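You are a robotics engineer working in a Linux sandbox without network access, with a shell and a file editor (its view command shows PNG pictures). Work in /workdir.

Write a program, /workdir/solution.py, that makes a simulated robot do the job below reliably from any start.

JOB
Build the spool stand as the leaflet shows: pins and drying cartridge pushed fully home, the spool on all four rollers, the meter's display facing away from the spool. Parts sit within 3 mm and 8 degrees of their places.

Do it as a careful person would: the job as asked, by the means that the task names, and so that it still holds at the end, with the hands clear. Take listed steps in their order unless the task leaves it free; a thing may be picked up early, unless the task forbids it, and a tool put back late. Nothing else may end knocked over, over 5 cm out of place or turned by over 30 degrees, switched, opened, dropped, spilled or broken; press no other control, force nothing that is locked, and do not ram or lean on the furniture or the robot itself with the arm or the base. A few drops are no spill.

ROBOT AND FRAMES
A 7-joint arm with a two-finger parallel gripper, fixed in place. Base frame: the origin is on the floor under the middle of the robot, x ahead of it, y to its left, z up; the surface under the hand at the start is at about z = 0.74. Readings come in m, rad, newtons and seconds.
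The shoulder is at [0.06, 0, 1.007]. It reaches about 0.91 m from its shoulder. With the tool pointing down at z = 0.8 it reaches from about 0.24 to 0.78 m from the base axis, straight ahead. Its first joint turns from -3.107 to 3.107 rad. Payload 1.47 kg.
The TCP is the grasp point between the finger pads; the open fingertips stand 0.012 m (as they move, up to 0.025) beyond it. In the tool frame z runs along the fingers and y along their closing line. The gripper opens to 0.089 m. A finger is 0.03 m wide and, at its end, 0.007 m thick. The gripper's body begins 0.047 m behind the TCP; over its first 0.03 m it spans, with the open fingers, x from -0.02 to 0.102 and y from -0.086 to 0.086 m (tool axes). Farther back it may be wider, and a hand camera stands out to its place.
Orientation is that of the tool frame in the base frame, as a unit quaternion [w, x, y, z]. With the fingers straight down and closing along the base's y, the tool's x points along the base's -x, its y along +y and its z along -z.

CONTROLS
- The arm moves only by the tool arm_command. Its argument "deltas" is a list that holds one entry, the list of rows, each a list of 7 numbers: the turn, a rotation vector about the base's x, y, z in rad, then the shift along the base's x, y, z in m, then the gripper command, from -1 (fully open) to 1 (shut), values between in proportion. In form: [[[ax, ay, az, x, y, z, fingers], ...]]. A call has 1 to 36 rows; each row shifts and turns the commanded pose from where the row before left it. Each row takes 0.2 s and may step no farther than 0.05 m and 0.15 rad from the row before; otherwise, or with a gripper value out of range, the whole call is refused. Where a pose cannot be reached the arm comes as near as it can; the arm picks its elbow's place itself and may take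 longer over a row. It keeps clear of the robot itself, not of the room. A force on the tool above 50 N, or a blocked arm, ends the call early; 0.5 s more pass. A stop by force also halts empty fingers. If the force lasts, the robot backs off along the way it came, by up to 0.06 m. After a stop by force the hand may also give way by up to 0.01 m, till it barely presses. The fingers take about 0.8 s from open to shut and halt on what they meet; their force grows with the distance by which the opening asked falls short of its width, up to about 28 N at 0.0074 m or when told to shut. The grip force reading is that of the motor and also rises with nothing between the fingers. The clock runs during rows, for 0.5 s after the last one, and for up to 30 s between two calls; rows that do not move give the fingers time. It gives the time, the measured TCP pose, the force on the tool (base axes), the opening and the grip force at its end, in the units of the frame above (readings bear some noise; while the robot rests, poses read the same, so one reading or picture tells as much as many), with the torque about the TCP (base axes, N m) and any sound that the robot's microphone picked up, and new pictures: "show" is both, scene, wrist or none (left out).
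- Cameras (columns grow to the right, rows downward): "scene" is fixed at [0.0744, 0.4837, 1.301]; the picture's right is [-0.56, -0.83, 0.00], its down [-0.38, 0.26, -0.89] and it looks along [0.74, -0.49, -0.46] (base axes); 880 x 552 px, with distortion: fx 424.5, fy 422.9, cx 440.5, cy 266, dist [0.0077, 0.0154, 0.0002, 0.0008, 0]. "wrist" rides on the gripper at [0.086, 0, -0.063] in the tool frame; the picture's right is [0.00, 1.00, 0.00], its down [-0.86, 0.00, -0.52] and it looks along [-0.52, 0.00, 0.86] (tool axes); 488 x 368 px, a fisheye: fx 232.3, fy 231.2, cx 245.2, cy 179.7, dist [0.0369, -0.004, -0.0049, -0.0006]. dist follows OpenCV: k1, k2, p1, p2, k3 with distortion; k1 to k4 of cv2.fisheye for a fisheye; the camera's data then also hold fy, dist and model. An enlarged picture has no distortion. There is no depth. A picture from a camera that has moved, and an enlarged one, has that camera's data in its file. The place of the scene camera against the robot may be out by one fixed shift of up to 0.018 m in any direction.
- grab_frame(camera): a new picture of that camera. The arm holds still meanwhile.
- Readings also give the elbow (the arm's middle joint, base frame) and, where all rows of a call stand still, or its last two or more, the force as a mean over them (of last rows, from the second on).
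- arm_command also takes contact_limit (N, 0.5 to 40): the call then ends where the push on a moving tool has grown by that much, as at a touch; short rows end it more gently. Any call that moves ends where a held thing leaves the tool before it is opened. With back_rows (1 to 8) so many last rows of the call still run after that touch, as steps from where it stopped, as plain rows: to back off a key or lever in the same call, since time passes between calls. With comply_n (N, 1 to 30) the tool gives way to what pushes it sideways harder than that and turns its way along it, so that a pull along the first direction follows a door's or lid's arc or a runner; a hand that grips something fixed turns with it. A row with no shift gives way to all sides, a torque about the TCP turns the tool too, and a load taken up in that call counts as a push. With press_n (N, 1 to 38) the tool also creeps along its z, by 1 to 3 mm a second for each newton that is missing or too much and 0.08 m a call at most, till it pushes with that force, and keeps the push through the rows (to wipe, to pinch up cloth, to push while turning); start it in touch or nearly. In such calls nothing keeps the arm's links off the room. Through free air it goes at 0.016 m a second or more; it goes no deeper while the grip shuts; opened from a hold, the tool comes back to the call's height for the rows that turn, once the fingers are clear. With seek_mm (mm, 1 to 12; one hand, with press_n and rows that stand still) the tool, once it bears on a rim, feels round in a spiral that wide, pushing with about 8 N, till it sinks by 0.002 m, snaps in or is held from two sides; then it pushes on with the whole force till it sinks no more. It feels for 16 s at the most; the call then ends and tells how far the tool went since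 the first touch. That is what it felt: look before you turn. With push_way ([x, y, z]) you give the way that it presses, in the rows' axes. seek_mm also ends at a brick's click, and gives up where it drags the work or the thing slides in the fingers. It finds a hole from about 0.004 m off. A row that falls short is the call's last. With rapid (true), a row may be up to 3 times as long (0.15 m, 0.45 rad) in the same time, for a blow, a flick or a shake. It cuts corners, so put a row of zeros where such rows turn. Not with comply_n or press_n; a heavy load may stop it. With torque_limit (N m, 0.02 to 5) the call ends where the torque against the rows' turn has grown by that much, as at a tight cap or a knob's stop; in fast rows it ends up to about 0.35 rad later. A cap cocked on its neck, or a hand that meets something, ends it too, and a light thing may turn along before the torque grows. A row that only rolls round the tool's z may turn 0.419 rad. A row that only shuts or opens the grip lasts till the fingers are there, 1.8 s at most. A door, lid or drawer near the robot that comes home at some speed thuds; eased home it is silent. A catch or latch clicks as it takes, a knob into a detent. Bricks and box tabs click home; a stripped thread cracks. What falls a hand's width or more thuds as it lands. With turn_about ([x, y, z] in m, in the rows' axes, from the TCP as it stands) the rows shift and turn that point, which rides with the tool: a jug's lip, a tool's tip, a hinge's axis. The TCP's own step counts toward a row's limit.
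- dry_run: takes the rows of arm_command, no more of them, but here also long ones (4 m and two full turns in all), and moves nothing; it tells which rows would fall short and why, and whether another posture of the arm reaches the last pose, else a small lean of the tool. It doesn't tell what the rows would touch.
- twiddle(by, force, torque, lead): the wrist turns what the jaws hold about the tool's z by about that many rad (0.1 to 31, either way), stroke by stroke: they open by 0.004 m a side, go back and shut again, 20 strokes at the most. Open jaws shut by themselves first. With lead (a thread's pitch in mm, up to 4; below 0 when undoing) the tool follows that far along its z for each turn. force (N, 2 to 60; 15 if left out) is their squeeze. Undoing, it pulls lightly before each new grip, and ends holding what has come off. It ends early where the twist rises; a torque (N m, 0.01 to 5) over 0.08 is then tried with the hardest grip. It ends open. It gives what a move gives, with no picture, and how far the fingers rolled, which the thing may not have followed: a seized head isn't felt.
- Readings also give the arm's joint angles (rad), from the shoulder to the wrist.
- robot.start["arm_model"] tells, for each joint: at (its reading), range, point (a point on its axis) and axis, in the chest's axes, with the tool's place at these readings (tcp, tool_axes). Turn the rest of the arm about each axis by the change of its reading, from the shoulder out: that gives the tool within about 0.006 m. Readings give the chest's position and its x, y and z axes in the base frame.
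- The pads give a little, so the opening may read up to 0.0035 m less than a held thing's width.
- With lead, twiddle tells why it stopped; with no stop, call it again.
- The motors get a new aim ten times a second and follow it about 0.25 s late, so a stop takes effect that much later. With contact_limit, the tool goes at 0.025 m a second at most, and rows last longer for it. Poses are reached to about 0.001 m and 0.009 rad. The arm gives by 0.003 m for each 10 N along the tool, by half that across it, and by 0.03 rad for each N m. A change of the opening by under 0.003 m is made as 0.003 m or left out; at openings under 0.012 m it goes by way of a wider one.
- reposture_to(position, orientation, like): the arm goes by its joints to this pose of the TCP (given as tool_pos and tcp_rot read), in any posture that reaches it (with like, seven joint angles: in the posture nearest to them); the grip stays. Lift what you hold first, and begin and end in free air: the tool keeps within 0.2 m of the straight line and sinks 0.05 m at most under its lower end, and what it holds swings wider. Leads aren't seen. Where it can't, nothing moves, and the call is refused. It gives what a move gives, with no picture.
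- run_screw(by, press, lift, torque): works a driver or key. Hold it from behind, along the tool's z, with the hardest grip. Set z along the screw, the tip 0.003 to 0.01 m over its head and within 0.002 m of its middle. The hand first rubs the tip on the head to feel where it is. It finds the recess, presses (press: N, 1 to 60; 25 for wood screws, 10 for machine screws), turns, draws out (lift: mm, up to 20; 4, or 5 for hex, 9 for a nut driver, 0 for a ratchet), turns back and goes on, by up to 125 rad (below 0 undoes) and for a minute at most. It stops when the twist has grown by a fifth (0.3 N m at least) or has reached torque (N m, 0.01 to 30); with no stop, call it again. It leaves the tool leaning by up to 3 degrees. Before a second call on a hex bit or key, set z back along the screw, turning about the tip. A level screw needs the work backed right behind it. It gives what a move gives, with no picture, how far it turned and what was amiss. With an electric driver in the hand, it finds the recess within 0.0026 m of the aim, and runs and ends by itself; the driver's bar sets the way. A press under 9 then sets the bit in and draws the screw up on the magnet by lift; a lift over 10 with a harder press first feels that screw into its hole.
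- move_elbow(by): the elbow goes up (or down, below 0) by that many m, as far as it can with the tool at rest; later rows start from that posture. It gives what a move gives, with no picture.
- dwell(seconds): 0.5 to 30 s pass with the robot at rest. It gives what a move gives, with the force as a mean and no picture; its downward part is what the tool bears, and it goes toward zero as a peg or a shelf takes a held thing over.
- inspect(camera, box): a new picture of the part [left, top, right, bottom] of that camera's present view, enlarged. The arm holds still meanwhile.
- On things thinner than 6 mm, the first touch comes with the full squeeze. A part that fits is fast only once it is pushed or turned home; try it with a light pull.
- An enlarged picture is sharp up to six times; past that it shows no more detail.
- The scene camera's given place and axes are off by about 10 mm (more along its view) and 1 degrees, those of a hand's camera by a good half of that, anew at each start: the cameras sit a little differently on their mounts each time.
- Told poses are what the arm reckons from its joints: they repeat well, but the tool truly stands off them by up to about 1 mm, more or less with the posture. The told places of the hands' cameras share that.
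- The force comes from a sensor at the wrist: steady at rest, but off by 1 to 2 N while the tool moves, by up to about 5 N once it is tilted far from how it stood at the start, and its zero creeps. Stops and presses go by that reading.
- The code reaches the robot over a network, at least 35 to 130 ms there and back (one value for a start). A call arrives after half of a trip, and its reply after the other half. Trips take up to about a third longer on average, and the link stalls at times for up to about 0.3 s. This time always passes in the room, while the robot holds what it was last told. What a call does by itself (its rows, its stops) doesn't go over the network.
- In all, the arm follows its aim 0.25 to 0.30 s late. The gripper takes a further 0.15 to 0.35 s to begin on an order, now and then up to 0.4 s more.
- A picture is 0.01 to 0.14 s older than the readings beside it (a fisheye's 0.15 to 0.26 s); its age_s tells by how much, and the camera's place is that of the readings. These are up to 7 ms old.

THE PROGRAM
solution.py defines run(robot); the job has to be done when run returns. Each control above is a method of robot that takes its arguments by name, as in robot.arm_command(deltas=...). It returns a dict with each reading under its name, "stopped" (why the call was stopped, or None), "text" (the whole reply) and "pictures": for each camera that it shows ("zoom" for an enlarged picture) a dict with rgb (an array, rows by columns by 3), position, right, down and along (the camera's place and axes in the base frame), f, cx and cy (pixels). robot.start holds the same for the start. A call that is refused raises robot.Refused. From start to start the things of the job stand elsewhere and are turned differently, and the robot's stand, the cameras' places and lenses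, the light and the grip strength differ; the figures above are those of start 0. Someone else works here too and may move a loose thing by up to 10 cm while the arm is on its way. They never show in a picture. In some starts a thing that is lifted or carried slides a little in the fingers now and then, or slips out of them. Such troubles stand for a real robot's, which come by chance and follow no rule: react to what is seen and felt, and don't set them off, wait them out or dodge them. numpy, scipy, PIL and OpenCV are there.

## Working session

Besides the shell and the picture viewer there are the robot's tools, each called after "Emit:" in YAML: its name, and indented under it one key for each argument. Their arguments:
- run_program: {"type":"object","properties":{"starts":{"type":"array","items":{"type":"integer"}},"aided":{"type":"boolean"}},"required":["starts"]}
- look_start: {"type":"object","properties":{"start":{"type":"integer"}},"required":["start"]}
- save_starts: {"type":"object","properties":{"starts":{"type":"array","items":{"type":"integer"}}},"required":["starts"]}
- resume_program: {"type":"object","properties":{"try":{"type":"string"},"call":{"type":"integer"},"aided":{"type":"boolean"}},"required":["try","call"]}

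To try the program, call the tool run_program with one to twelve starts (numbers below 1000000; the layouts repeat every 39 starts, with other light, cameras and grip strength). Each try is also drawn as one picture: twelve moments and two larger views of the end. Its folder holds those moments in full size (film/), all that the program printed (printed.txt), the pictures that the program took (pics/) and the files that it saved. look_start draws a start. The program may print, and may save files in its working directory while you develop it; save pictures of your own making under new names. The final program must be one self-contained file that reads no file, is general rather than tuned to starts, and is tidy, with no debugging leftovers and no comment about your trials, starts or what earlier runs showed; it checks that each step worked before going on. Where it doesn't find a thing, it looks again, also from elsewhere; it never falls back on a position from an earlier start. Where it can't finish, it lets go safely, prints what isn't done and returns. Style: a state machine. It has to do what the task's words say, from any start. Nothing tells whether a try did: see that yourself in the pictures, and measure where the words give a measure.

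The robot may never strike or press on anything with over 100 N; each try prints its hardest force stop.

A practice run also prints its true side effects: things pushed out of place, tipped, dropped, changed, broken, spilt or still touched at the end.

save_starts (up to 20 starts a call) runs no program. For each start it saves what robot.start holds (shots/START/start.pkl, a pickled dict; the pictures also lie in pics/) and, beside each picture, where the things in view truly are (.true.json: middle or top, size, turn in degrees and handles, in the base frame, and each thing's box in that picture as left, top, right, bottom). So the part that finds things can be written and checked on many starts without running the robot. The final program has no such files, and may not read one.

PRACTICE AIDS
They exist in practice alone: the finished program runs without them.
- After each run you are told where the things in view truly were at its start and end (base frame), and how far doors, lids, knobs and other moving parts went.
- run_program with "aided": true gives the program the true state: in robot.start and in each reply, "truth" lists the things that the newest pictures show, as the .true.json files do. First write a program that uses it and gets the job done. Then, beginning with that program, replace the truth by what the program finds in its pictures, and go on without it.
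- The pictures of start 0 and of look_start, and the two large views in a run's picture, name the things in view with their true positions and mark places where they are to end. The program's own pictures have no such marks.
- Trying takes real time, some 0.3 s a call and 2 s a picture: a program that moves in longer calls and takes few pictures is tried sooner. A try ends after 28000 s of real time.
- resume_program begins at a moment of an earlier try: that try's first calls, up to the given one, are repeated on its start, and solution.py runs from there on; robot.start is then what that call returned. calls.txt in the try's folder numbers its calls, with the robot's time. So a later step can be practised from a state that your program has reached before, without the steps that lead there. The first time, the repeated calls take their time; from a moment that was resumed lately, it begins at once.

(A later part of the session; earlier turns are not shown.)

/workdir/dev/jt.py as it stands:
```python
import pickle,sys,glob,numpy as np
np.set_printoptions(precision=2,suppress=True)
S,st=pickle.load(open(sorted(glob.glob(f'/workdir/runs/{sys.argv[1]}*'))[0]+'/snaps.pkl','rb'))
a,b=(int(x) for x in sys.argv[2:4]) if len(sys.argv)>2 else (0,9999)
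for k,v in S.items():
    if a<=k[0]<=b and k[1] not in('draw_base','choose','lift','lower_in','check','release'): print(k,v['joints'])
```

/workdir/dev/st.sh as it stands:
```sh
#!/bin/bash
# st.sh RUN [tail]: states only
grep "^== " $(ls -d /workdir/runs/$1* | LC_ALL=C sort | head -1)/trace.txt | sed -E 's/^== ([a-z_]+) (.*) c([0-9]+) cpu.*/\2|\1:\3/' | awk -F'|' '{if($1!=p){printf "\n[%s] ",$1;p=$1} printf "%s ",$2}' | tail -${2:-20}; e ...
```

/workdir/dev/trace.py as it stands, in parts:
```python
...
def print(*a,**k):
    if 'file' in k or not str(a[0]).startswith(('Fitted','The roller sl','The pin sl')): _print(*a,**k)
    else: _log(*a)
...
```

```bash
cd /workdir; cat src/c_vision.py src/a_geometry.py
```

```text
# ---------------------------------------------------------------- pictures

MOUNT = pose(turn(Y * -0.54324) @ turn(Z * math.pi / 2), (0.08613, 0, -0.06374))
TABLE_COLOUR = np.array([115, 140, 112], np.float32)
HUES = {BLUE: (207, 22, 0.30), ORANGE: (18, 10, 0.48), YELLOW: (44, 12, 0.42),
        GREEN: (118, 20, 0.38), RED: (-2, 10, 0.36)}


def ramp(x, middle, width):
    return np.clip((x - middle) / width + 0.5, 0, 1)


def table_gain(rgb, otherwise):
    """Channel gains that bring the table top to its usual colour, whatever the light."""
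    smooth = cv2.GaussianBlur(rgb.astype(np.float32), (0, 0), 1.5)
    r, g, b = smooth.transpose(2, 0, 1)
    table = (g * g > 1.19 * r * b) & (g > 0.9 * r) & (g < 1.6 * r) & (g > 0.35 * np.percentile(g, 90))
    return TABLE_COLOUR / np.median(smooth[table], axis=0) if table.mean() > 0.06 else otherwise


def sample(image, pixels):
    pixels = pixels.astype(np.float32)
    return cv2.remap(image, pixels[..., 0], pixels[..., 1], cv2.INTER_LINEAR, borderMode=cv2.BORDER_REPLICATE)


class Lens:
    def __init__(self, picture):
        self.focal = np.array([picture["f"], picture.get("fy", picture["f"])])
        self.centre = np.array([picture["cx"], picture["cy"]])
        self.size = np.array(picture["rgb"].shape[1::-1])
        self.fisheye = picture.get("model") == "fisheye"
        self.dist = np.asarray(picture.get("dist", np.zeros(5)), float)

    def project(self, points):
        xy = points[..., :2] / np.maximum(points[..., 2:], 1e-3)
        r = np.maximum(norm(xy, axis=-1, keepdims=True), 1e-9)
        k = self.dist
        if self.fisheye:
            a = np.arctan(r)
            xy = xy / r * a * (1 + k[0] * a ** 2 + k[1] * a ** 4 + k[2] * a ** 6 + k[3] * a ** 8)
        else:
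            xy = xy * (1 + k[0] * r ** 2 + k[1] * r ** 4)
        return xy * self.focal + self.centre

    def ray(self, pixel):
        want = (np.asarray(pixel, float) - self.centre) / self.focal
        xy = want.copy()
        for _ in range(25):
            xy += want - (self.project(np.r_[xy, 1]) - self.centre) / self.focal
        return unit(np.r_[xy, 1])

    def shows(self, pixels, border=5):
        inside = ((pixels > border) & (pixels < self.size - border)).all(-1)
        if self.fisheye:
            inside &= norm((pixels - self.centre) / self.focal, axis=-1) < 1.05
        return inside


class View:
    """A picture, where its camera stood, and the things that may hide a part in it; a dark one is smoothed more."""

    def __init__(self, picture, gain, mount_error=np.eye(4), reading=None):
        axes = Rotation.from_matrix(np.c_[picture["right"], picture["down"], picture["along"]]).as_matrix()
        self.told, self.hand = pose(axes, picture["position"]), []
        if reading:
            self.tool = pose(axes @ MOUNT[:3, :3].T, reading["tool_pos"])
            self.told = self.tool @ MOUNT
            self.hand = [(hand_shapes(round(reading["opening"] / MM)).seen, self.tool)]
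        self.mount(mount_error)
        self.lens = Lens(picture)
        self.rgb = (picture["rgb"] * gain).astype(np.float32)
        self.blur = 0.6 * math.sqrt(max(gain.mean(), 1.36))
        self.soft = cv2.GaussianBlur(np.sqrt(self.rgb) * 16, (0, 0), self.blur)
        self.maps = {}

    def mount(self, error):
        self.camera = self.told @ error
        self.eye = self.camera[:3, 3]

    def project(self, points):
        return self.lens.project((points - self.eye) @ self.camera[:3, :3])

    def on_level(self, pixel, z):
        ray = self.camera[:3, :3] @ self.lens.ray(pixel)
        return self.eye + ray * (z - self.eye[2]) / min(ray[2], -1e-3)

    def shows(self, points, others=()):
        """Which points lie in the picture, hidden neither by the hand nor by other shapes."""
        shown = self.lens.shows(self.project(points)) & ((points - self.eye) @ self.camera[:3, 2] > 0)
        for shape, T in [*self.hand, *others]:
            shown &= ~shape.crosses(apply(inv(T), points), apply(inv(T), self.eye), grow=2 * MM)
        return shown

    def scale(self, point):
        """Pixels to the metre at a point."""
        across = self.camera[:3, :2].T * MM
        return norm(self.project(point + across) - self.project(point), axis=1).mean() / MM

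    def tone(self, tone):
        """For each pixel, from 0 to 1, how well it has that colour."""
        if "hsv" not in self.maps:
            smooth = cv2.GaussianBlur(self.rgb, (0, 0), self.blur) / 255
            self.maps["hsv"] = cv2.cvtColor(smooth, cv2.COLOR_RGB2HSV).transpose(2, 0, 1)
        if tone not in self.maps:
            hue, saturation, value = self.maps["hsv"]
            if tone in (BLACK, DARK):
                share = ramp(-value, -0.28 if tone == BLACK else -0.36, 0.1) * ramp(-saturation * value, -0.06, 0.03)
            elif tone == WHITE:
                warm = ramp(-abs(hue - 45), -30, 16) * ramp(value, 0.56, 0.12)
                shaded = np.maximum(ramp(-saturation, -0.11, 0.05),
                                    ramp(-saturation, -0.22, 0.05) * ramp(-abs(hue - 55), -32, 10))
                share = np.maximum(warm, 0.45 * shaded * ramp(value, 0.2, 0.1))
            elif tone == PALE:
                around = cv2.medianBlur(np.clip(value * 255, 140, 255).astype(np.uint8), 51) / 255
                share = ramp(value / around, 1.17, 0.1) * ramp(-saturation, -0.17, 0.05)
            elif tone == MAT:
                share = ramp(-abs(hue - 120), -26, 10) * ramp(-abs(saturation - 0.22), -0.14, 0.04)
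            else:
                middle, spread, least = HUES[tone]
                off = abs((hue - middle + 180) % 360 - 180)
                share = ramp(-off, -spread, 6) * ramp(saturation, least, 0.16) * ramp(saturation * value, 0.055, 0.03)
            self.maps[tone] = share.astype(np.float32)
        return self.maps[tone]

    def reduced(self, tone, cell):
        """A colour map, or with tone None the edges' doubled directions, in cells of that many pixels."""
        if (tone, cell) not in self.maps:
            full = self.soft if tone is None else self.tone(tone)
            small = cv2.resize(full, None, fx=1 / cell, fy=1 / cell, interpolation=cv2.INTER_AREA)
            if tone is None:
                gx, gy = (cv2.Sobel(small, cv2.CV_32F, *d) / 8 for d in ((1, 0), (0, 1)))
                energy = (gx * gx + gy * gy).sum(2)
                small = np.dstack([(gx * gx - gy * gy).sum(2), 2 * (gx * gy).sum(2)]) / (energy + 60)[..., None]
            self.maps[tone, cell] = small
        return self.maps[tone, cell]


# ---------------------------------------------------------------- fitting shapes to pictures

class Outline:
    """The edges of a shape that a view shows, as pixels with outward normals."""

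    def __init__(self, view, shape, T, others=(), most=700):
        eye = apply(inv(T), view.eye)
        ray = eye - shape.points
        front0, front1 = (ray * shape.side0).sum(1) > 0, (ray * shape.side1).sum(1) > 0
        rim = front0 != front1
        i = np.flatnonzero(rim | (shape.sharp & front0 & front1))
        self.thinned = max(1.0, len(i) / (2 * most))
        i = i[np.arange(0, len(i), self.thinned).astype(int)]
        i = i[~shape.crosses(shape.points[i], eye)]
        whole = max(shape.length[i].sum(), 1e-9)
        i = i[view.lens.shows(view.project(apply(T, shape.points[i])))]
        for other, place in list(others) + view.hand:
            to_other = inv(place) @ T
            grow = -1e-4 if other is shape else 3e-4
            i = i[~other.crosses(apply(to_other, shape.points[i]), apply(to_other, eye), 0.01, grow)]
        self.seen = shape.length[i].sum() / whole
        self.points, self.rim, self.tone = shape.points[i], rim[i], shape.tone[i]
        self.pixels = view.project(apply(T, self.points))
        along = view.project(apply(T, self.points + 1e-4 * shape.along[i])) - self.pixels
        stretch = np.maximum(norm(along, axis=1), 1e-9)
        self.weight = stretch / 1e-4 * shape.length[i] * self.thinned
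        out = np.cross(shape.along[i], ray[i])
        out *= (np.sign((out * (shape.side0 + shape.side1)[i]).sum(1)) / np.maximum(norm(out, axis=1), 1e-12))[:, None]
        normal = along[:, ::-1] * [1, -1] / stretch[:, None]
        outward = view.project(apply(T, self.points + 1e-4 * out)) - self.pixels
        self.normals = normal * np.where((normal * outward).sum(1) < 0, -1, 1)[:, None]
        self.outer = self.rim & (self.tone != PLAIN)
        for tone in set(self.tone[self.outer]):
            j = np.flatnonzero(self.outer & (self.tone == tone))
            self.outer[j] = ~shape.crosses(self.points[j] + 8e-4 * out[j], eye, -2.0, tone=tone)

    def __len__(self):
        return len(self.points)


def best_shift(view, outline, reach):
    """The shift in pixels that lays an outline best on the picture's edges and colours, and its score."""
    cell = 1 if reach <= 14 else 2 ** math.ceil(math.log2(reach / 14))
    steps = np.arange(-math.ceil(reach / cell), math.ceil(reach / cell) + 1)
    shifts = np.stack(np.meshgrid(steps, steps), -1).reshape(1, -1, 2)
    every = slice(None, None, 1 + len(outline) // 300)
    at = ((outline.pixels[every] + 0.5) / cell - 0.5)[:, None] + shifts
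    normals, outer, tones = outline.normals[every], outline.outer[every], outline.tone[every]
    weight = outline.weight[every] * np.where(outline.rim[every], 1, 0.5)
    doubled = np.c_[normals[:, 0] ** 2 - normals[:, 1] ** 2, 2 * normals[:, 0] * normals[:, 1]]
    score = weight @ (sample(view.reduced(None, cell), at) * doubled[:, None]).sum(2) / weight.sum()
    for tone in set(tones[outer]):
        j = outer & (tones == tone)
        colour, aside = view.reduced(tone, cell), 1.5 * normals[j][:, None]
        score += weight[j] @ (sample(colour, at[j] - aside) - sample(colour, at[j] + aside)) / weight[outer].sum()
    k = np.argmax(score - 0.05 * (norm(shifts[0], axis=1) * cell / reach) ** 2)
    return shifts[0, k] * cell, score[k]


def edge_offsets(view, outline, reach):
    """Along each normal, the way to the likeliest edge, and that edge's strength."""
    steps = np.arange(-reach - 1, reach + 1.01, 0.5)
    across = outline.normals[:, None] * steps[None, :, None]
    along = outline.normals[:, ::-1] * [1, -1]
    profile = sum(sample(view.soft, (outline.pixels + d * along)[:, None] + across) for d in (-1.5, 0, 1.5)) / 3
    slope = norm(profile[:, 2:] - profile[:, :-2], axis=2)
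    before, middle, after, steps = slope[:, :-2], slope[:, 1:-1], slope[:, 2:], steps[2:-2]
    peak = (middle >= before) & (middle > after) & (middle > 1.5)
    liking = np.where(peak, np.sqrt(middle) * np.exp(-(steps / reach) ** 2), 0)
    rows, k = np.arange(len(outline)), liking.argmax(1)
    fine = 0.25 * ((before - after) / np.minimum(before - 2 * middle + after, -1e-6))[rows, k]
    found = liking[rows, k] > 0
    return np.where(found, steps[k] + fine, reach), np.where(found, middle[rows, k], 0)


def pixel_rates(view, points, T):
    """How the points' pixels move with each of the six nudges of T."""
    here = view.project(apply(T, points))
    return np.stack([view.project(apply(nudged(T, 1e-5 * e), points)) - here for e in np.eye(6)], -1) / 1e-5


def spread(shift, turns, axes=np.eye(3)):
    """Covariance of a pose from its deviations along (mm) and about (degrees) the given axes."""
    sigma = np.r_[np.ones(3) * shift * MM, np.radians(np.ones(3) * turns)]
    both = np.kron(np.eye(2), axes)
    return both @ np.diag(sigma ** 2) @ both.T


class Fit:
    """A shape laid onto its edges in some views, starting from a pose known as well as the covariance says."""

    def __init__(self, views, shape, T, covariance, others=()):
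        self.views, self.shape, self.others = views, shape, others
        self.T, self.guess, self.prior = T, T, inv(covariance)
        self.match = self.sharp = self.colour = self.score = self.seen = 0.0

    def outlines(self, most=700):
        both = [(view, Outline(view, self.shape, self.T, self.others, most)) for view in self.views]
        return [(view, outline) for view, outline in both if len(outline) > 8]

    def step(self, matrix, vector):
        self.T = nudged(self.T, np.linalg.solve(matrix + self.prior, vector + self.prior @ change(self.T, self.guess)))

    def slide(self, reach):
        """Shifts the shape, without turning it, to the best place within reach."""
        while reach:
            matrix, vector, matches = np.zeros((6, 6)), np.zeros(6), []
            for view, outline in self.outlines(300):
                middle = outline.points.mean(0)
                shift, match = best_shift(view, outline, max(3.0, reach * view.scale(apply(self.T, middle))))
                rates = pixel_rates(view, middle, self.T) * [1, 1, 1, 0, 0, 0]
                matrix += rates.T @ rates
                vector += rates.T @ shift
                matches.append(match * min(1.0, 2 * outline.seen))
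            self.match = np.mean(matches) if matches else 0.0
            self.step(matrix, vector)
            reach = reach / 4 if reach > 8 * MM else 0
        return self

    def polish(self, first=()):
        """Draws the shape's edges onto those of the pictures, looking less far (mm) each round."""
        for reach in (*first, 2.0, 1.4, 1.0, 0.7, 0.5, 0.4, 0.4):
            matrix, vector = np.zeros((6, 6)), np.zeros(6)
            for view, outline in self.outlines():
                reach_px = max(1.5, round(2 * reach * MM * view.scale(apply(self.T, self.shape.middle))) / 2)
                offset, strength = edge_offsets(view, outline, reach_px)
                rates = (pixel_rates(view, outline.points, self.T) * outline.normals[:, :, None]).sum(1)
                weight = outline.weight * np.minimum(strength / 8, 1) * np.where(outline.rim, 0.02, 0.01)
                left = offset
                for width in (1.0, 0.6, 0.4):
                    robust = weight / (1 + (left / (width * reach_px)) ** 2) ** 2
                    part, pull = rates.T @ (rates * robust[:, None]), rates.T @ (robust * offset)
                    trial = np.linalg.solve(part + self.prior, pull + self.prior @ change(self.T, self.guess))
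                    left = offset - rates @ trial
                matrix += part
                vector += pull
            self.step(matrix, vector)
        return self.judge()

    def judge(self):
        """Shares of the rim that lie on an edge (sharp) and have the right colour inside (colour)."""
        sharp, colour, rim, outer, self.seen = 0.0, 0.0, 1e-9, 1e-9, 0.0
        for view, outline in self.outlines():
            scale = view.scale(apply(self.T, self.shape.middle))
            close = max(0.9, 0.3 * MM * scale)
            offset, strength = edge_offsets(view, outline, round(4 * close) / 2)
            weight = outline.weight * np.where(outline.rim, 1, 0.3)
            sharp += weight @ ((abs(offset) < close) * np.minimum(strength / 5, 1))
            rim += weight.sum()
            for tone in set(outline.tone[outline.outer]):
                j = outline.outer & (outline.tone == tone)
                inside = outline.pixels[j] - outline.normals[j] * max(1.5, 0.7 * MM * scale)
                colour += outline.weight[j] @ sample(view.tone(tone), inside[:, None])[:, 0]
                outer += outline.weight[j].sum()
            self.seen = max(self.seen, outline.seen)
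        self.sharp, self.colour = sharp / rim, colour / outer
        self.score = self.sharp + 0.5 * self.colour
        return self


def best_fit(views, shape, guesses, covariance, reach, others=(), keep=3):
    fits = sorted((Fit(views, shape, T, covariance, others).slide(reach) for T in guesses), key=lambda f: -f.match)
    first = (4, 3) if reach > 0.015 else ()
    return max((fit.polish(first) for fit in fits[:keep]), key=lambda fit: fit.score)


def fan(T, half, step, axis=Z, pivot=np.zeros(3)):
    """T turned in steps (degrees) to both sides, about an axis that passes its origin at an offset."""
    turns = np.radians(np.arange(-half, half + 1e-6, step))[:, None] * axis
    return [nudged(T, np.r_[pivot - turn(by) @ pivot, by]) for by in turns]


"""Builds the spool stand of the leaflet: rollers, pins, guide, meter, spool, cartridge."""
import copy
import functools
import itertools
import math
from collections import Counter, namedtuple

import cv2
import numpy as np
from scipy.optimize import least_squares
from scipy.spatial import ConvexHull
from scipy.spatial.transform import Rotation

MM = 1e-3
TABLE = 0.74
X, Y, Z = np.eye(3)
norm = np.linalg.norm
inv = np.linalg.inv


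# ---------------------------------------------------------------- poses

def pose(rotation=None, place=(0, 0, 0)):
    T = np.eye(4)
    T[:3, 3] = place
    if rotation is not None:
        T[:3, :3] = rotation
    return T


def turn(vector):
    return cv2.Rodrigues(np.array(vector, float))[0]


def turn_of(rotation):
    return Rotation.from_matrix(rotation).as_rotvec()


def twist(x):
    return pose(turn(x[3:]), x[:3])


def level(place, yaw=0.0):
    return pose(turn(Z * yaw), place)


def apply(T, points):
    return np.asarray(points) @ T[:3, :3].T + T[:3, 3]


def moved(T, shift):
    return pose(T[:3, :3], T[:3, 3] + shift)


def nudged(T, x):
    """T shifted by x[:3] and turned by x[3:] about its own origin, in the outer axes."""
    return pose(turn(x[3:]) @ T[:3, :3], T[:3, 3] + x[:3])


def change(A, B):
    """The nudge that takes A to B."""
    return np.r_[B[:3, 3] - A[:3, 3], turn_of(B[:3, :3] @ A[:3, :3].T)]


def unit(v):
    return v / max(norm(v), 1e-12)


def angle(a, b):
    return math.acos(np.clip(unit(a) @ unit(b), -1, 1))


def wrap(a):
    return (a + math.pi) % (2 * math.pi) - math.pi


def heading(v):
    return math.atan2(v[1], v[0])


def swing(a, b):
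    """The smallest rotation that takes direction a to direction b."""
    return turn(unit(np.cross(a, b)) * angle(a, b))


def apart(A, B):
    """Distance and angle between two poses."""
    way = change(A, B)
    return norm(way[:3]), norm(way[3:])


def near(A, B, distance, turned):
    return bool((np.array(apart(A, B)) < (distance, turned)).all())


def outward(point):
    """The level direction away from the robot at a point."""
    return unit(point * [1, 1, 0])


def between(A, B, step, spin=0.14):
    """Evenly spaced poses from just after A up to B."""
    way = change(A, B)
    count = max(1, math.ceil(norm(way[:3]) / step), math.ceil(norm(way[3:]) / spin))
    return [nudged(A, way * (k + 1) / count) for k in range(count)]


def hand_down(yaw):
    """Fingers straight down, the camera on the side that yaw points to."""
    return turn(Z * yaw) @ np.diag([1.0, -1.0, -1.0])
```

```bash
cd /workdir; cat dev/trace.py; cat dev/rv.py; cat build.py; cat dev/tr.sh; cat dev/ed.py
```

```text
# ================= development trace =================
import pickle as _pk, time as _tm, sys as _sys, traceback as _tb
np.set_printoptions(suppress=True,precision=3,linewidth=170)
_F=[None]; _IMS=[]
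def _log(*a):
    if _F[0] is None: _F[0]=open('trace.txt','w')
    print(*a,file=_F[0],flush=True)
def _show(T): return f"{np.round(T[:3,3]*1e3,1)} {np.round(Rotation.from_matrix(T[:3,:3]).as_euler('xyz',True),1)}"
_NAMES={id(BASE):'base',**{id(k.shape):k.name for k in KINDS}}
def _note(f,tag):
    v=f.views[0]; im=np.clip(v.rgb,0,255).astype(np.uint8); o=Outline(v,f.shape,f.T,f.others)
    for u,a,b in zip(o.pixels,o.rim,o.outer):
        cv2.circle(im,tuple(np.round(u*16).astype(int).tolist()),12,(255,0,255) if b else (255,255,0) if a else (0,255,255),-1,cv2.LINE_AA,4)
    n=_NAMES[id(f.shape)]; _IMS.append((f"{n} {f.score:.2f}",cv2.imencode('.jpg',im)[1]))
    _log(f"   #{len(_IMS)-1} {tag} {n}",_show(f.T),'d',np.round(change(f.guess,f.T)*1e3,1),'m%.2f s%.2f c%.2f seen%.2f = %.2f'%(f.match,f.sharp,f.colour,f.seen,f.score))
    return f
_bf,_id,_send,_dl,_mt,_rf=best_fit,identify,Arm.send,settle_display,chart,refit
_Q=[0]
def best_fit(*a,**k):
    f=_bf(*a,**k); return f if _Q[0] else _note(f,_sys._getframe(1).f_code.co_name)
def refit(v,thing,*a):
    f=_rf(v,thing,*a)
    if _Q[0]: _Q.append((f,thing))
    return f
def identify(*a,**k):
    _Q[:]=[1]; r=_id(*a,**k); L=sorted(_Q[1:],key=lambda p:-p[0].score-.1*p[1].settled); _Q[:]=[0]
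    _note(L[0][0],'identify'); _log('     settled',L[0][1].settled,'stored',L[0][1].stored,'others',[(round(float(f.score),2),round(f.T[2,3]*1e3-740)) for f,t in L[1:5]]); return r
def settle_display(views,m):
    r=_dl(views,m); view=max(views,key=lambda v:facing(v.eye,m.T)); T=m.T
    side=np.sign(apply(inv(T),view.eye)[1]); face=np.array([(x,7*side,z) for x in np.linspace(-10,10,15) for z in np.linspace(0,10,8)])*MM
    _log('   display',r,side,facing(view.eye,T),sample(view.tone(BLACK),view.project(apply(T,face))[None]).mean(),_show(T)); _IMS.append(('disp',cv2.imencode('.jpg',np.clip(view.rgb,0,255).astype(np.uint8))[1])); return r
_dt=World.detour
def _detour(self,*a):
    r=_dt(self,*a); _log('   detour',r and len(r)); return r
World.detour=_detour
def chart(views):
    r=_mt(views); l=find_leaflet(r,lambda p,h=map_table(r)[0]:cv2.pointPolygonTest(h,(float(p[0]),float(p[1])),True)); _log('   leaflet',None if l is None else _show(l))
    for v in views: _IMS.append(('frame',cv2.imencode('.jpg',np.clip(v.rgb,0,255).astype(np.uint8))[1]))
    return r
_vw=Eyes.view; _PICS=[]
def _v(self,picture):
    v=_vw(self,picture); _PICS.append((_N[0],len(_IMS),{k:(cv2.imencode('.png',x)[1] if k=='rgb' else x) for k,x in picture.items()},self.gain,self.mount_error,{k:self.arm.reading[k] for k in('tool_pos','opening')})); return v
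Eyes.view=_v
def _s(self,steps,**k):
    ok=_send(self,steps,**k); R=self.reading; e=change(self.aim,self.tool)*1e3; gf=R['grip_force']
    extra=[l for l in R['text'].split('\n') if l.split(':')[0] not in('time','tool_pos','tcp_rot','force','mean force','moment','opening','grip_force','joint angles','elbow','chest position','chest axes',"joints allow a turn about the tool's z of",'truth') and 'as much as was asked' not in l]
    _log('  c%d t%.0f'%(_N[0],R['time']),len(steps),np.round(self.tool[:3,3]*1e3,1),'e',np.round(e[:3],1),'%.0f'%norm(e[3:]),'F',R['force'],'w%.1f/%.0f'%(R['opening']*1e3,gf),'q3 %.1f q7 %.1f'%(self.joints[2],self.joints[6]),'' if ok else 'STOP',*extra)
    if 'left the tool' in R['text']:
        for _ in range(4):
            g=self.robot.grab_frame(camera='scene'); _IMS.append(('slip',cv2.imencode('.jpg',g['pictures']['scene']['rgb'])[1])); _log('   slip pic',len(_IMS)-1,g.get('time'))
    return ok
Arm.send=_s
_N=[0]
class _Count:
    def __init__(s,r): s._r=r
    def __getattr__(s,n):
        f=getattr(s._r,n)
        if n in('start','Refused'): return f
        def g(**k):
            _N[0]+=1; return f(**k)
        return g
_print=print
def print(*a,**k):
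    if 'file' in k or not str(a[0]).startswith(('Fitted','The roller sl','The pin sl')): _print(*a,**k)
    else: _log(*a)
def run(robot):
    job=Job(_Count(robot)); state=job.locate; snaps={}; t0=_tm.time()
    try:
        while state:
            _log(f"== {state.__name__} {job.step and job.step.name} c{_N[0]} cpu{_tm.process_time():.0f} real{_tm.time()-t0:.0f}"+(f" held {_show(job.held)}" if job.held is not None else ''))
            if state.__name__=='choose':
                for s in STEPS:
                    if any(s.name.startswith(x) for x in SKIP): job.world.seated.setdefault(s.name,s.seat)
            w=job.world; snaps[_N[0],state.__name__]=dict(base=w.base,leaflet=w.leaflet,table=w.table,bare_spots=w.bare_spots,seated=dict(w.seated),loose=[(t.kind.name,t.T,t.settled,t.stored) for t in w.loose],empty=[(next(k.name for k in KINDS if k.holder is s),T) for s,T in w.empty_holders],aim=job.arm.aim,joints=job.arm.joints,held=job.held,step=job.step and job.step.name)
            if state.__name__=='report' and job.world.base is not None: print('base yaw %.0f'%math.degrees(heading(job.world.base[:3,0])))
            state=job.perform(state)
    finally:
        _pk.dump(_IMS,open('ims.pkl','wb')); _pk.dump((snaps,{k:v for k,v in robot.start.items() if k!='pictures'}),open('snaps.pkl','wb')); _pk.dump(_PICS,open('views.pkl','wb'))
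import sys,pickle,glob
sys.path.insert(0,'/workdir/dev')
from core import *
from mont import mont
np.set_printoptions(suppress=True,precision=2,linewidth=170)
def show(T): return f"{np.round(T[:3,3]*1e3,1)} {np.round(Rotation.from_matrix(T[:3,:3]).as_euler('xyz',True),1)}"
def P(x,y,z,rx=0,ry=0,rz=0): return pose(Rotation.from_euler('xyz',[rx,ry,rz],True).as_matrix(),np.array([x,y,z])*MM)
class Run:
    def __init__(s,r):
        s.d=sorted(glob.glob('/workdir/runs/*'))[-1] if r=='-' else sorted(glob.glob('/workdir/runs/%s*'%r))[0]
        s.L=pickle.load(open(s.d+'/views.pkl','rb'))
    def at(s,i):
        c,n,p,g,m,r=s.L[i]; p=dict(p); p['rgb']=cv2.imdecode(p['rgb'],1); return View(p,g,m,r)
    def idx(s,k): return max(i for i,e in enumerate(s.L) if e[1]<=k)
    def view(s,k): return s.at(s.idx(k))
def draw(v,shape,T,others=(),k=3,crop=True):
    im=cv2.resize(np.clip(v.rgb,0,255).astype(np.uint8),None,fx=k,fy=k,interpolation=cv2.INTER_CUBIC); o=Outline(v,shape,T,others)
    u=(o.pixels+.5)*k-.5
    for p,b in zip(u,o.outer): cv2.circle(im,tuple(np.round(p*16).astype(int).tolist()),16,(255,0,255) if b else (0,255,255),-1,cv2.LINE_AA,4)
    if crop:
        c=(u.min(0)+u.max(0))/2; h=int((u.max(0)-u.min(0)).max()*.6); im=cv2.getRectSubPix(im,(2*h,2*h),tuple(c.tolist()))
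    return im
def snap(run,c,name=None):
    S,st=pickle.load(open(Run(run).d+'/snaps.pkl','rb')); s=[v for k,v in S.items() if k[0]==c and name in(None,k[1])][0]
    K={k.name:k for k in KINDS}; w=World(Chain(st))
    for k in('base','leaflet','table','bare_spots','seated'): setattr(w,k,s[k])
    w.loose=[Thing(K[n],*r) for n,*r in s['loose']]; w.empty_holders=[(K[n].holder,T) for n,T in s['empty']]
    return w,s
def surveys(run):
    """groups of consecutive fisheye frames taken by a survey"""
    R=Run(run); G={}
    for i,e in enumerate(R.L):
        if e[2].get('model')=='fisheye': G.setdefault(e[1],[]).append(i)
    return R,[g for g in G.values() if len(g)>1]
import glob,sys
src=''.join(open(f).read() for f in sorted(glob.glob('/workdir/src/*.py'))).rstrip()+'\n'
open('/workdir/dev/core.py','w').write(src)
a=sys.argv[1:]
if a and a[0]=='final': open('/workdir/solution.py','w').write(src)
if a and a[0]=='dev':   # build.py dev [step names to skip ...] [file.py to append]
    src+=open('/workdir/dev/trace.py').read()+f"SKIP={[x for x in a[1:] if not x.endswith('.py')]!r}\n"+''.join(open(x).read() for x in a[1:] if x.endswith('.py'))
    open('/workdir/solution.py','w').write(src)
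#!/bin/bash
# tr.sh [run prefix|-] [from-regex] [to-regex]
if [ "$1" = "-" ] || [ -z "$1" ]; then d=$(ls -d /workdir/runs/* | tail -1); else d=$(ls -d /workdir/runs/$1* | LC_ALL=C sort | head -1); fi
awk -v a="${2:-.}" -v b="${3:-ZZZZ}" 'f&&$0~b{exit} $0~a{f=1} f' $d/trace.txt | sed -E 's/ q3 [-0-9.]+//; s/ cpu[0-9]+ real[0-9]+//; s/ +/ /g; s/\[ /[/g; s/ \]/]/g' | cut -c1-${W:-260}
def sub(p,a,b):
    p='/workdir/'+p; s=open(p).read(); assert a in s,(p,a); open(p,'w').write(s.replace(a,b))
def cut(p,a,b,new):
    p='/workdir/'+p; s=open(p).read(); i=s.index(a); j=s.index(b,i) if b else len(s); open(p,'w').write(s[:i]+new+s[j:])
A,B,C,D,E,F,G,H=['src/'+n+'.py' for n in 'a_geometry b_shapes c_vision d_arm e_parts f_world g_eyes h_job'.split()]
```

```bash
cd /workdir; dev/st.sh 042_start146 60; grep -n "== .* cartridge" runs/042_start146/trace.txt | head -40
```

```text
[None] locate:0 calibrate:4 survey:13 choose:53 
[roller 1] draw_base:53 choose:53 reach:53 grasp:57 lift:59 carry:61 align:62 lower_in:66 release:69 check:71 choose:72 
[roller 2] reach:72 grasp:76 lift:78 carry:80 align:81 lower_in:85 release:90 check:92 choose:93 
[roller 3] reach:93 grasp:97 lift:99 carry:101 align:102 lower_in:106 release:109 check:111 choose:112 
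[roller 4] reach:112 grasp:116 lift:118 carry:120 align:121 lower_in:125 release:130 check:132 choose:133 
[pin 1] reach:133 grasp:138 lift:140 carry:142 align:143 slide_in:147 release:156 check:158 press_home:159 check:166 choose:167 
[pin 2] reach:167 grasp:171 lift:173 carry:175 align:177 slide_in:181 release:190 check:192 press_home:193 check:200 choose:201 
[pin 3] reach:201 grasp:205 lift:207 carry:209 align:210 slide_in:214 release:223 check:225 press_home:226 check:233 choose:234 
[pin 4] reach:234 grasp:238 lift:240 carry:242 align:244 slide_in:248 release:257 check:259 press_home:260 check:267 choose:268 
[guide] reach:268 grasp:271 lift:273 carry:275 align:277 lower_in:281 release:286 check:288 choose:289 
[meter] reach:289 grasp:293 lift:295 carry:297 align:298 lower_in:302 release:305 check:307 choose:310 
[spool] reach:310 grasp:315 lift:317 carry:319 align:321 lower_in:325 release:328 check:330 choose:331 
[cartridge] reach:331 grasp:335 lift:337 carry:339 align:343 slide_in:347 carry:351 survey:355 survey:359 survey:363 survey:378 survey:387 survey:399 survey:413 survey:422 survey:422 survey:422 give_up:422 park:426 report:427 
519:== reach cartridge c331 cpu105 real1080
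524:== grasp cartridge c335 cpu106 real1094
527:== lift cartridge c337 cpu106 real1098 held [-33.3   0.   18.7] [180. -15. 180.]
530:== carry cartridge c339 cpu106 real1101 held [-33.5  -0.   18.7] [-179.9  -15.   179.7]
533:== align cartridge c343 cpu106 real1124 held [-33.5  -0.   18.7] [-179.9  -15.   179.7]
545:== slide_in cartridge c347 cpu115 real1151 held [-35.6   0.1  19. ] [-179.8  -11.1  179.3]
553:== carry cartridge c351 cpu116 real1168 held [-34.3   0.1  19.7] [-179.8  -15.7  179.3]
556:== survey cartridge c355 cpu116 real1175 held [-34.3   0.1  19.7] [-179.8  -15.7  179.3]
559:== survey cartridge c359 cpu116 real1179 held [-34.3   0.1  19.7] [-179.8  -15.7  179.3]
562:== survey cartridge c363 cpu116 real1182 held [-34.3   0.1  19.7] [-179.8  -15.7  179.3]
578:== survey cartridge c378 cpu118 real1222 held [-34.3   0.1  19.7] [-179.8  -15.7  179.3]
588:== survey cartridge c387 cpu118 real1247 held [-34.3   0.1  19.7] [-179.8  -15.7  179.3]
601:== survey cartridge c399 cpu119 real1280 held [-34.3   0.1  19.7] [-179.8  -15.7  179.3]
617:== survey cartridge c413 cpu121 real1321 held [-34.3   0.1  19.7] [-179.8  -15.7  179.3]
627:== survey cartridge c422 cpu122 real1342 held [-34.3   0.1  19.7] [-179.8  -15.7  179.3]
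632:== survey cartridge c422 cpu140 real1364 held [-34.3   0.1  19.7] [-179.8  -15.7  179.3]
638:== survey cartridge c422 cpu162 real1389 held [-34.3   0.1  19.7] [-179.8  -15.7  179.3]
639:== give_up cartridge c422 cpu162 real1389 held [-34.3   0.1  19.7] [-179.8  -15.7  179.3]
647:== park cartridge c426 cpu181 real1455
649:== report cartridge c427 cpu181 real1457
```

```bash
cd /workdir; W=190 dev/tr.sh 042_start146 "== reach cartridge" "== survey cartridge c387"; python3 dev/jt.py 042_start146 335 380
```

```text
== reach cartridge c331
 c332 t613 1 [254.9 378.7 957.4] e [-0.5 0.6 -0.3] 9 F [0.1, -0.3, 0.1] w36.0/0 q7 -1.7 
 c333 t620 31 [581.2 318.8 982.5] e [0.5 0.2 -0.2] 10 F [0.4, -1.1, -0.3] w36.0/0 q7 1.5 
 c334 t627 5 [580.8 319. 833.7] e [0.1 0.4 0.1] 9 F [0.6, -0.8, -0.2] w36.0/0 q7 1.5 
 #172 refit cartridge [551.3 359.1 775.3] [-0. -0. 125.7] d [-0.3 -0.1 -0.5 0.2 0.1 0.4] m0.68 s0.92 c0.64 seen0.89 = 1.25
== grasp cartridge c335
 c336 t630 6 [572.5 328.8 784.4] e [-0.3 -0.2 -0.4] 9 F [0.5, -0.8, 0.3] w36.0/0 q7 1.5 
 c337 t631 1 [572.8 328.8 784.5] e [0. -0.2 -0.3] 9 F [0.9, -0.8, 0.0] w24.0/17 q7 1.5 
== lift cartridge c337 held [-33.3 0. 18.7] [180. -15. 180.]
 c338 t633 4 [572.7 329.3 804.7] e [-0.1 0.3 -0.1] 9 F [0.2, -0.8, -0.8] w24.0/18 q7 1.5 
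 #173 sight_held cartridge [551.2 359.7 795.4] [0.1 -0.1 125.5] d [-0.1 0.2 0.1 0.6 0.4 5.2] m0.83 s0.84 c0.60 seen0.70 = 1.14
== carry cartridge c339 held [-33.5 -0. 18.7] [-179.9 -15. 179.7]
 c341 t644 48 [203.8 292.1 970.] e [0.4 0.2 -0.1] 8 F [-0.6, -0.3, -0.4] w23.6/18 q7 -2.2 
 c343 t651 4 [203. 291.9 862.5] e [-0.4 -0. -0.1] 4 F [-0.8, -0.1, 0.0] w23.6/17 q7 -2.4 
== align cartridge c343 held [-33.5 -0. 18.7] [-179.9 -15. 179.7]
 #174 sight_held cartridge [223.3 323.4 853.2] [-9.9 -0. 60.] d [0.1 0.1 -0.1 -2.4 1.4 0.5] m0.59 s0.80 c0.45 seen0.70 = 1.02
 #175 sight_held cartridge [223.9 324.2 852.5] [-9.9 0.8 59.9] d [0.7 1.8 1.7 45.5 -26.3 9.7] m0.68 s0.78 c0.43 seen0.69 = 0.99
 #176 sight_held cartridge [224.6 325.8 854.4] [-10. -7.1 61.1] d [-0.4 0.2 2.7 15.5 -9. 1.] m0.92 s0.73 c0.60 seen0.68 = 1.03
 #177 sight_base base [233.2 390.4 740.1] [-0. -0. -119.5] d [-0. -0.1 0.1 0.1 0.2 -3.3] m1.47 s0.92 c0.98 seen0.48 = 1.40
 #178 sight_fitted spool [255.1 378.2 854.6] [-0. 0.1 -119.6] d [0.1 0.1 -0.1 1. -0.6 -1.4] m0.82 s0.97 c0.95 seen0.25 = 1.45
 c346 t656 2 [207.3 297.1 864.1] e [0.2 -0.5 -0.1] 6 F [-0.7, -0.2, -0.1] w23.6/18 q7 -2.4 
 #179 sight_held cartridge [227.4 328.8 854.7] [-9.9 0.1 60.7] d [0.1 0. -0.1 -1.8 1. 1.4] m0.61 s0.72 c0.44 seen0.69 = 0.93
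 #180 sight_held cartridge [228.1 330.5 855.1] [-10. -3.9 61.6] d [0.9 1. -2.3 -0.1 0.1 5.8] m1.04 s0.74 c0.67 seen0.68 = 1.08
 #181 sight_held cartridge [228.1 330.5 855.1] [-10. -3.9 61.6] d [1.1 0.7 -3.6 -29.9 16.9 -0.3] m0.95 s0.75 c0.67 seen0.68 = 1.08
 #182 sight_base base [233.4 390.6 740.2] [-0. -0. -119.4] d [0.1 0.2 0.2 0.3 0.5 -33.1] m0.95 s0.93 c0.98 seen0.46 = 1.42
 #183 sight_fitted spool [255.3 378.4 854.9] [-0. 0. -119.5] d [0.1 0.1 0.1 0.1 -0.1 -0.3] m0.66 s0.87 c0.87 seen0.22 = 1.31
== slide_in cartridge c347 held [-35.6 0.1 19.] [-179.8 -11.1 179.3]
 c348 t662 2 [207.9 299.3 867.5] e [-0.2 -0.1 0.6] 6 F [-0.5, -0.4, -0.4] w23.6/18 q7 -2.5 
 c349 t663 4 [212.8 308.3 866.7] e [-0.6 -0.5 -0.2] 6 F [-0.7, -0.2, 0.2] w23.6/18 q7 -2.5 
 #184 sight_base base [233.4 390.7 740.2] [-0. 0. -119.5] d [-0. 0. 0.2 0.2 0.3 -1.1] m1.41 s0.93 c0.97 seen0.44 = 1.42
 #185 sight_fitted spool [255.8 379.4 855.] [-0. 0.6 -119.3] d [0.7 1.1 0.2 9.1 -5.1 3.5] m0.98 s0.89 c0.81 seen0.33 = 1.30
 #186 sight_held cartridge [234. 340.6 855.] [-10. 0. 60.4] d [-0. -0. 0. 0.6 -0.3 0.4] m0.55 s0.62 c0.44 seen0.59 = 0.84
 #187 sight_held cartridge [233.6 339.5 854.2] [-10. 4.6 59.6] d [-0.4 -0. 1.7 -9.5 5.4 -1.9] m0.59 s0.83 c0.45 seen0.63 = 1.05
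 c351 t666 5 [204.6 292.9 866.5] e [-0.1 -0.5 -0.2] 6 F [-0.6, 0.1, -0.3] w23.6/18 q7 -2.5 
== carry cartridge c351 held [-34.3 0.1 19.7] [-179.8 -15.7 179.3]
 c352 t668 6 [204.8 293.3 1050.2] e [0.1 -0.1 0.2] 3 F [-0.4, -0.2, -0.3] w23.6/17 q7 -2.5 
 c354 t671 23 [211.8 322.1 1070.2] e [0. 0. 0.] 0 F [-1.0, -0.3, 0.1] w23.6/18 q7 -3.1 STOP out of reach, approached as far as the arm can: row 9 (row 9: joint 7 at its end (1 is at the shou
== survey cartridge c355 held [-34.3 0.1 19.7] [-179.8 -15.7 179.3]
 c356 t673 2 [210.9 323.2 1069.8] e [-0.9 1.1 -0.4] 3 F [-0.7, -0.2, 0.0] w23.6/18 q7 -3.1 
 c358 t674 15 [211. 323.1 1069.8] e [0. 0. 0.] 0 F [-0.7, -0.2, 0.0] w23.6/18 q7 -3.1 STOP out of reach, approached as far as the arm can: row 1 (row 1: joint 7 at its end (1 is at the shoul
== survey cartridge c359 held [-34.3 0.1 19.7] [-179.8 -15.7 179.3]
 c360 t675 2 [211. 323.1 1069.9] e [0. 0. 0.1] 0 F [-0.8, -0.3, -0.1] w23.6/17 q7 -3.1 
 c362 t676 15 [211. 323.1 1069.9] e [0. 0. 0.] 0 F [-0.8, -0.3, -0.1] w23.6/18 q7 -3.1 STOP out of reach, approached as far as the arm can: row 1 (row 1: joint 7 at its end (1 is at the shou
== survey cartridge c363 held [-34.3 0.1 19.7] [-179.8 -15.7 179.3]
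 detour 29
 c364 t677 29 [211. 322.5 1091.] e [0. 0. 0.] 0 F [-0.7, 0.1, 0.1] w23.6/18 q7 -3.1 STOP out of reach, approached as far as the arm can: row 3 (row 3: the arm would meet the robot's body; sh
 c365 t679 2 [194.7 297.8 1090.5] e [0.1 0.4 -0.5] 2 F [-0.8, -0.1, 0.0] w23.6/18 q7 -3.0 
 detour 29
 c367 t684 29 [139.2 348.1 1124.8] e [0. 0. 0.] 0 F [-0.5, -0.3, 0.1] w23.6/17 q7 -3.1 STOP out of reach, approached as far as the arm can: row 14 (row 14: the arm would meet the robot's bod
 c368 t686 2 [128.4 320.2 1124.9] e [0.3 -0. 0.1] 2 F [-0.8, -0.3, -0.1] w23.6/18 q7 -2.9 
 detour 27
 c370 t691 27 [159.5 344.5 1149.3] e [0. 0. 0.] 0 F [-0.7, -0.6, -0.6] w23.6/17 q7 -3.1 STOP out of reach, approached as far as the arm can: row 14 (row 14: joint 7 at its end (1 is at the s
 c371 t693 2 [146.5 317. 1149.5] e [-0.4 -0.3 0.2] 2 F [-0.6, -0.4, -0.2] w23.6/17 q7 -2.9 
 detour 26
 c373 t698 26 [233.8 291. 1161.7] e [0. 0. 0.] 0 F [-0.9, -0.3, 0.0] w23.6/18 q7 -3.1 STOP out of reach, approached as far as the arm can: row 15 (row 15: the arm would meet the robot's body
 c374 t700 2 [214.8 267.6 1162.] e [-0.2 0. 0.3] 0 F [-0.5, -0.1, -0.1] w23.6/18 q7 -2.9 
 detour 29
 c376 t705 29 [311.1 178.4 1167.4] e [0. 0. 0.] 0 F [-0.7, -0.1, 0.1] w23.6/18 q7 -3.1 STOP out of reach, approached as far as the arm can: row 18 (row 18: the arm would meet the robot's bod
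 c377 t707 2 [285.3 163.1 1168.1] e [0.2 -0.4 0.7] 2 F [-0.6, -0.2, 0.1] w23.6/18 q7 -2.9 
== survey cartridge c378 held [-34.3 0.1 19.7] [-179.8 -15.7 179.3]
 detour 32
 c379 t711 32 [196.5 216. 1175.8] e [0. 0. 0.] 0 F [-0.6, -0.7, -0.3] w23.6/18 q7 -3.1 STOP out of reach, approached as far as the arm can: row 11 (row 11: the arm would meet the robot's bod
 c380 t713 2 [176.4 194.1 1176.2] e [0.1 0.3 0.4] 3 F [-0.6, -0.6, -0.2] w23.6/18 q7 -3.0 
 detour 32
 c382 t719 32 [195.4 289.9 1173.1] e [0. 0. 0.] 0 F [-0.7, -0.9, -0.2] w23.6/18 q7 -3.1 STOP out of reach, approached as far as the arm can: row 20 (row 20: the arm would meet the robot's bo
 c383 t721 2 [178.6 264.4 1173.5] e [0. -0.6 0.4] 9 F [-0.4, -0.4, -0.1] w23.6/17 q7 -2.9 
 detour 28
 c385 t726 28 [263.1 253.7 1175.2] e [0. 0. 0.] 0 F [-0.7, -0.6, -0.1] w23.6/18 q7 -3.1 STOP out of reach, approached as far as the arm can: row 17 (row 17: the arm would meet the robot's bo
 c386 t728 2 [241.6 232.3 1174.5] e [0.1 -0.6 -0.7] 3 F [-0.4, -0.5, 0.1] w23.6/18 q7 -2.9 
(335, 'grasp') [ 0.1   0.7   0.47  1.54 -0.04  1.    1.46]
(339, 'carry') [ 0.14  0.73  0.45  1.57 -0.04  0.93  1.47]
(343, 'align') [-1.49  0.53  2.63  2.86 -0.8   0.65 -2.41]
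(347, 'slide_in') [-1.48  0.51  2.62  2.84 -0.79  0.64 -2.43]
(351, 'carry') [-1.42  0.5   2.59  2.8  -0.71  0.74 -2.46]
(355, 'survey') [ 0.32  1.7   2.62  2.29 -1.48  2.68 -3.06]
(359, 'survey') [ 0.32  1.7   2.62  2.29 -1.48  2.68 -3.06]
(363, 'survey') [ 0.32  1.7   2.62  2.29 -1.48  2.68 -3.06]
(378, 'survey') [-0.21  1.51  2.92  2.13 -1.09  2.6  -3.01]
```

```bash
cd /workdir; cat runs/042_start146/printed.txt; sed -n 338,366p runs/042_start146/calls.txt | cut -c1-420; W=400 dev/tr.sh 042_start146 "== carry cartridge c351" "== survey cartridge c359"
```

```text
The robot refused a call: it found no way there; nothing moved
The robot refused a call: it found no way there; nothing moved
The robot refused a call: it found no way there; nothing moved
base yaw -120
Not done: cartridge.
338 632.8 s arm_command
339 632.9 s inspect
340 641.3 s arm_command
341 644.5 s arm_command
342 646.1 s move_elbow
343 651.1 s arm_command
344 651.2 s inspect
345 654.6 s inspect
346 656.3 s arm_command
347 656.3 s inspect
348 661.6 s arm_command
349 663.0 s arm_command
350 663.1 s inspect
351 665.9 s arm_command
352 667.7 s arm_command
353 671.0 s arm_command
354 672.8 s arm_command
355 673.6 s arm_command
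356 674.7 s arm_command
357 675.5 s arm_command
358 677.2 s arm_command
359 679.1 s arm_command
360 680.2 s move_elbow
361 684.0 s arm_command
362 686.0 s arm_command
363 687.1 s move_elbow
364 690.7 s arm_command
365 692.7 s arm_command
366 693.8 s move_elbow
== carry cartridge c351 held [-34.3 0.1 19.7] [-179.8 -15.7 179.3]
 c352 t668 6 [204.8 293.3 1050.2] e [0.1 -0.1 0.2] 3 F [-0.4, -0.2, -0.3] w23.6/17 q7 -2.5 
 c354 t671 23 [211.8 322.1 1070.2] e [0. 0. 0.] 0 F [-1.0, -0.3, 0.1] w23.6/18 q7 -3.1 STOP out of reach, approached as far as the arm can: row 9 (row 9: joint 7 at its end (1 is at the shoulder); short by 0.002 m and 0.07 rad)
== survey cartridge c355 held [-34.3 0.1 19.7] [-179.8 -15.7 179.3]
 c356 t673 2 [210.9 323.2 1069.8] e [-0.9 1.1 -0.4] 3 F [-0.7, -0.2, 0.0] w23.6/18 q7 -3.1 
 c358 t674 15 [211. 323.1 1069.8] e [0. 0. 0.] 0 F [-0.7, -0.2, 0.0] w23.6/18 q7 -3.1 STOP out of reach, approached as far as the arm can: row 1 (row 1: joint 7 at its end (1 is at the shoulder); short by 0.004 m and 0.14 rad)
```

```bash
cd /workdir; cat > dev/t60.py <<'E'
import pickle,glob,numpy as np
# how often each joint gets far from the nominal posture, over runs 036 and 042
for d in sorted(glob.glob('/workdir/runs/036*')+glob.glob('/workdir/runs/042*')):
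    try: S,st=pickle.load(open(d+'/snaps.pkl','rb'))
    except Exception as e: print(d,e); continue
    J=np.array([v['joints'] for k,v in S.items() if k[0]>4])
    if len(J): print(d[-12:], np.round(J.min(0),1), np.round(J.max(0),1))
print(st['arm_model'])
E
python3 dev/t60.py
```

```text
036_start123 [-0.4 -0.8 -0.3  1.3 -0.6  0.4 -2.2] [1.1 0.8 1.1 2.6 0.4 1.3 2.5]
036_start140 [-1.3 -0.5 -0.3  1.5 -0.2  0.4 -1.8] [0.7 0.6 2.1 2.9 0.5 1.2 2. ]
036_start141 [-0.4 -0.8 -0.6  1.4 -0.7  0.4 -2.2] [1.  0.7 0.7 3.  0.6 1.4 2.7]
036_start142 [-0.1 -0.1 -0.4  0.9 -0.8  0.6 -1.8] [1.1 1.  1.3 2.5 0.4 1.2 1.8]
036_start143 [-1.2 -0.3 -0.2  1.4 -0.4  0.4 -1.8] [1.  0.8 2.1 2.7 0.3 1.2 2.4]
036_start144 [-0.1 -0.8 -0.3  1.6 -0.4  0.3 -1.7] [0.9 0.4 0.6 2.7 0.  1.2 0.3]
036_start146 [-1.5 -1.  -0.4  1.1 -0.8  0.4 -2.8] [1.5 0.8 2.6 3.1 0.2 1.3 1.6]
036_start147 [ 0.3 -0.9 -0.4  0.9 -0.3  0.2 -2.7] [1.4 1.1 0.7 3.  0.3 1.3 2.4]
036_start148 [-0.8 -1.3 -0.8  1.3 -0.6  0.4 -2.4] [0.8 0.8 0.5 3.1 0.7 1.2 2. ]
036_start151 [-0.2 -0.3 -0.   1.3 -0.5  0.5 -1.8] [1.  0.8 1.1 2.8 0.4 1.2 2.4]
036_start152 [-0.7 -1.  -0.8  1.  -0.4  0.5 -2.5] [0.7 1.  0.6 3.  0.6 1.4 1.7]
036_start155 [ 0.4 -0.7 -1.2  1.1 -0.7  0.5 -2.5] [2.3 1.  0.7 2.6 0.4 1.3 1.6]
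042_start144 [-0.  -0.8 -0.6  0.8 -0.4  0.3 -2.6] [1.8 1.2 0.7 2.7 0.4 1.5 1.8]
042_start146 [-1.5 -0.2 -0.3  1.1 -1.5  0.5 -3.1] [1.5 1.9 3.1 2.9 0.2 2.7 1.5]
042_start155 [ 0.4 -0.7 -2.2  1.1 -0.6  0.5 -2.3] [2.5 0.9 0.8 2.6 0.6 1.2 1.5]
042_start259 [-0.8 -0.7 -0.8  0.9 -0.5  0.5 -1.8] [1.6 1.1 1.7 2.5 0.4 1.4 1.6]
042_start313 [-0.3 -0.7 -0.5  1.1 -0.5  0.3 -2.7] [1.3 0.9 0.8 2.7 0.6 1.3 2.4]
042_start314 [ 0.4 -0.7 -0.4  0.9 -0.4  0.4 -2.2] [1.5 0.9 0.7 2.7 0.8 1.4 1.9]
042_start316 [-0.  -0.5 -0.2  0.9 -0.6  0.3 -2.2] [1.4 1.  0.7 2.5 0.4 1.4 2.2]
042_start319 [ 0.3 -0.7 -0.4  1.1 -0.4  0.6 -1.9] [1.5 0.9 0.8 2.6 0.5 1.3 1.7]
042_start321 [ 0.4 -0.8 -0.5  1.  -0.9  0.2 -2.1] [1.6 1.1 0.7 2.9 0.6 1.4 2.5]
042_start324 [-0.8 -1.  -0.9  1.6 -0.5  0.4 -2.9] [1.1 0.6 0.4 2.9 0.6 1.1 1.3]
042_start327 [ 0.4 -0.7 -0.4  1.2 -0.4  0.4 -1.9] [1.3 0.8 0.7 2.6 0.4 1.2 1.4]
042_start344 [ 0.6 -0.7 -0.5  0.9 -0.3  0.3 -1.7] [1.5 1.1 0.3 2.6 0.5 1.4 2. ]
{'at': [1.28927, -0.0267, 0.01257, 1.97868, 0.00035, 1.18874, -1.83958], 'range': [[-3.05433, 3.05433], [-2.02458, 2.05949], [-3.05433, 3.05433], [-0.05236, 3.15905], [-3.05433, 3.05433], [-1.65806, 3.10669], [-3.05433, 3.05433]], 'point': [[0.06, 0.0, 0.0], [0.06, 0.0, 0.0], [0.0578, -0.0075, 0.2929], [0.0718, 0.0431, 0.2943], [0.1639, 0.3774, 0.2388], [0.1639, 0.3774, 0.2388], [0.1841, 0.4507, 0.1418]], 'axis': [[0.0, 0.0, 1.0], [-0.9607, 0.2777, 0.0], [-0.0074, -0.0256, 0.9996], [-0.9641, 0.2657, -0.0003], [0.2467, 0.8948, -0.3721], [-0.964, 0.2658, 0.0001], [0.0001, 0.0007, -1.0]], 'slides': [False, False, False, False, False, False, False], 'tcp': [0.1841, 0.4508, -0.008], 'tool_axes': [[-1.0, 0.0003, -0.0001], [0.0003, 1.0, 0.0007], [0.0001, 0.0007, -1.0]]}
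```

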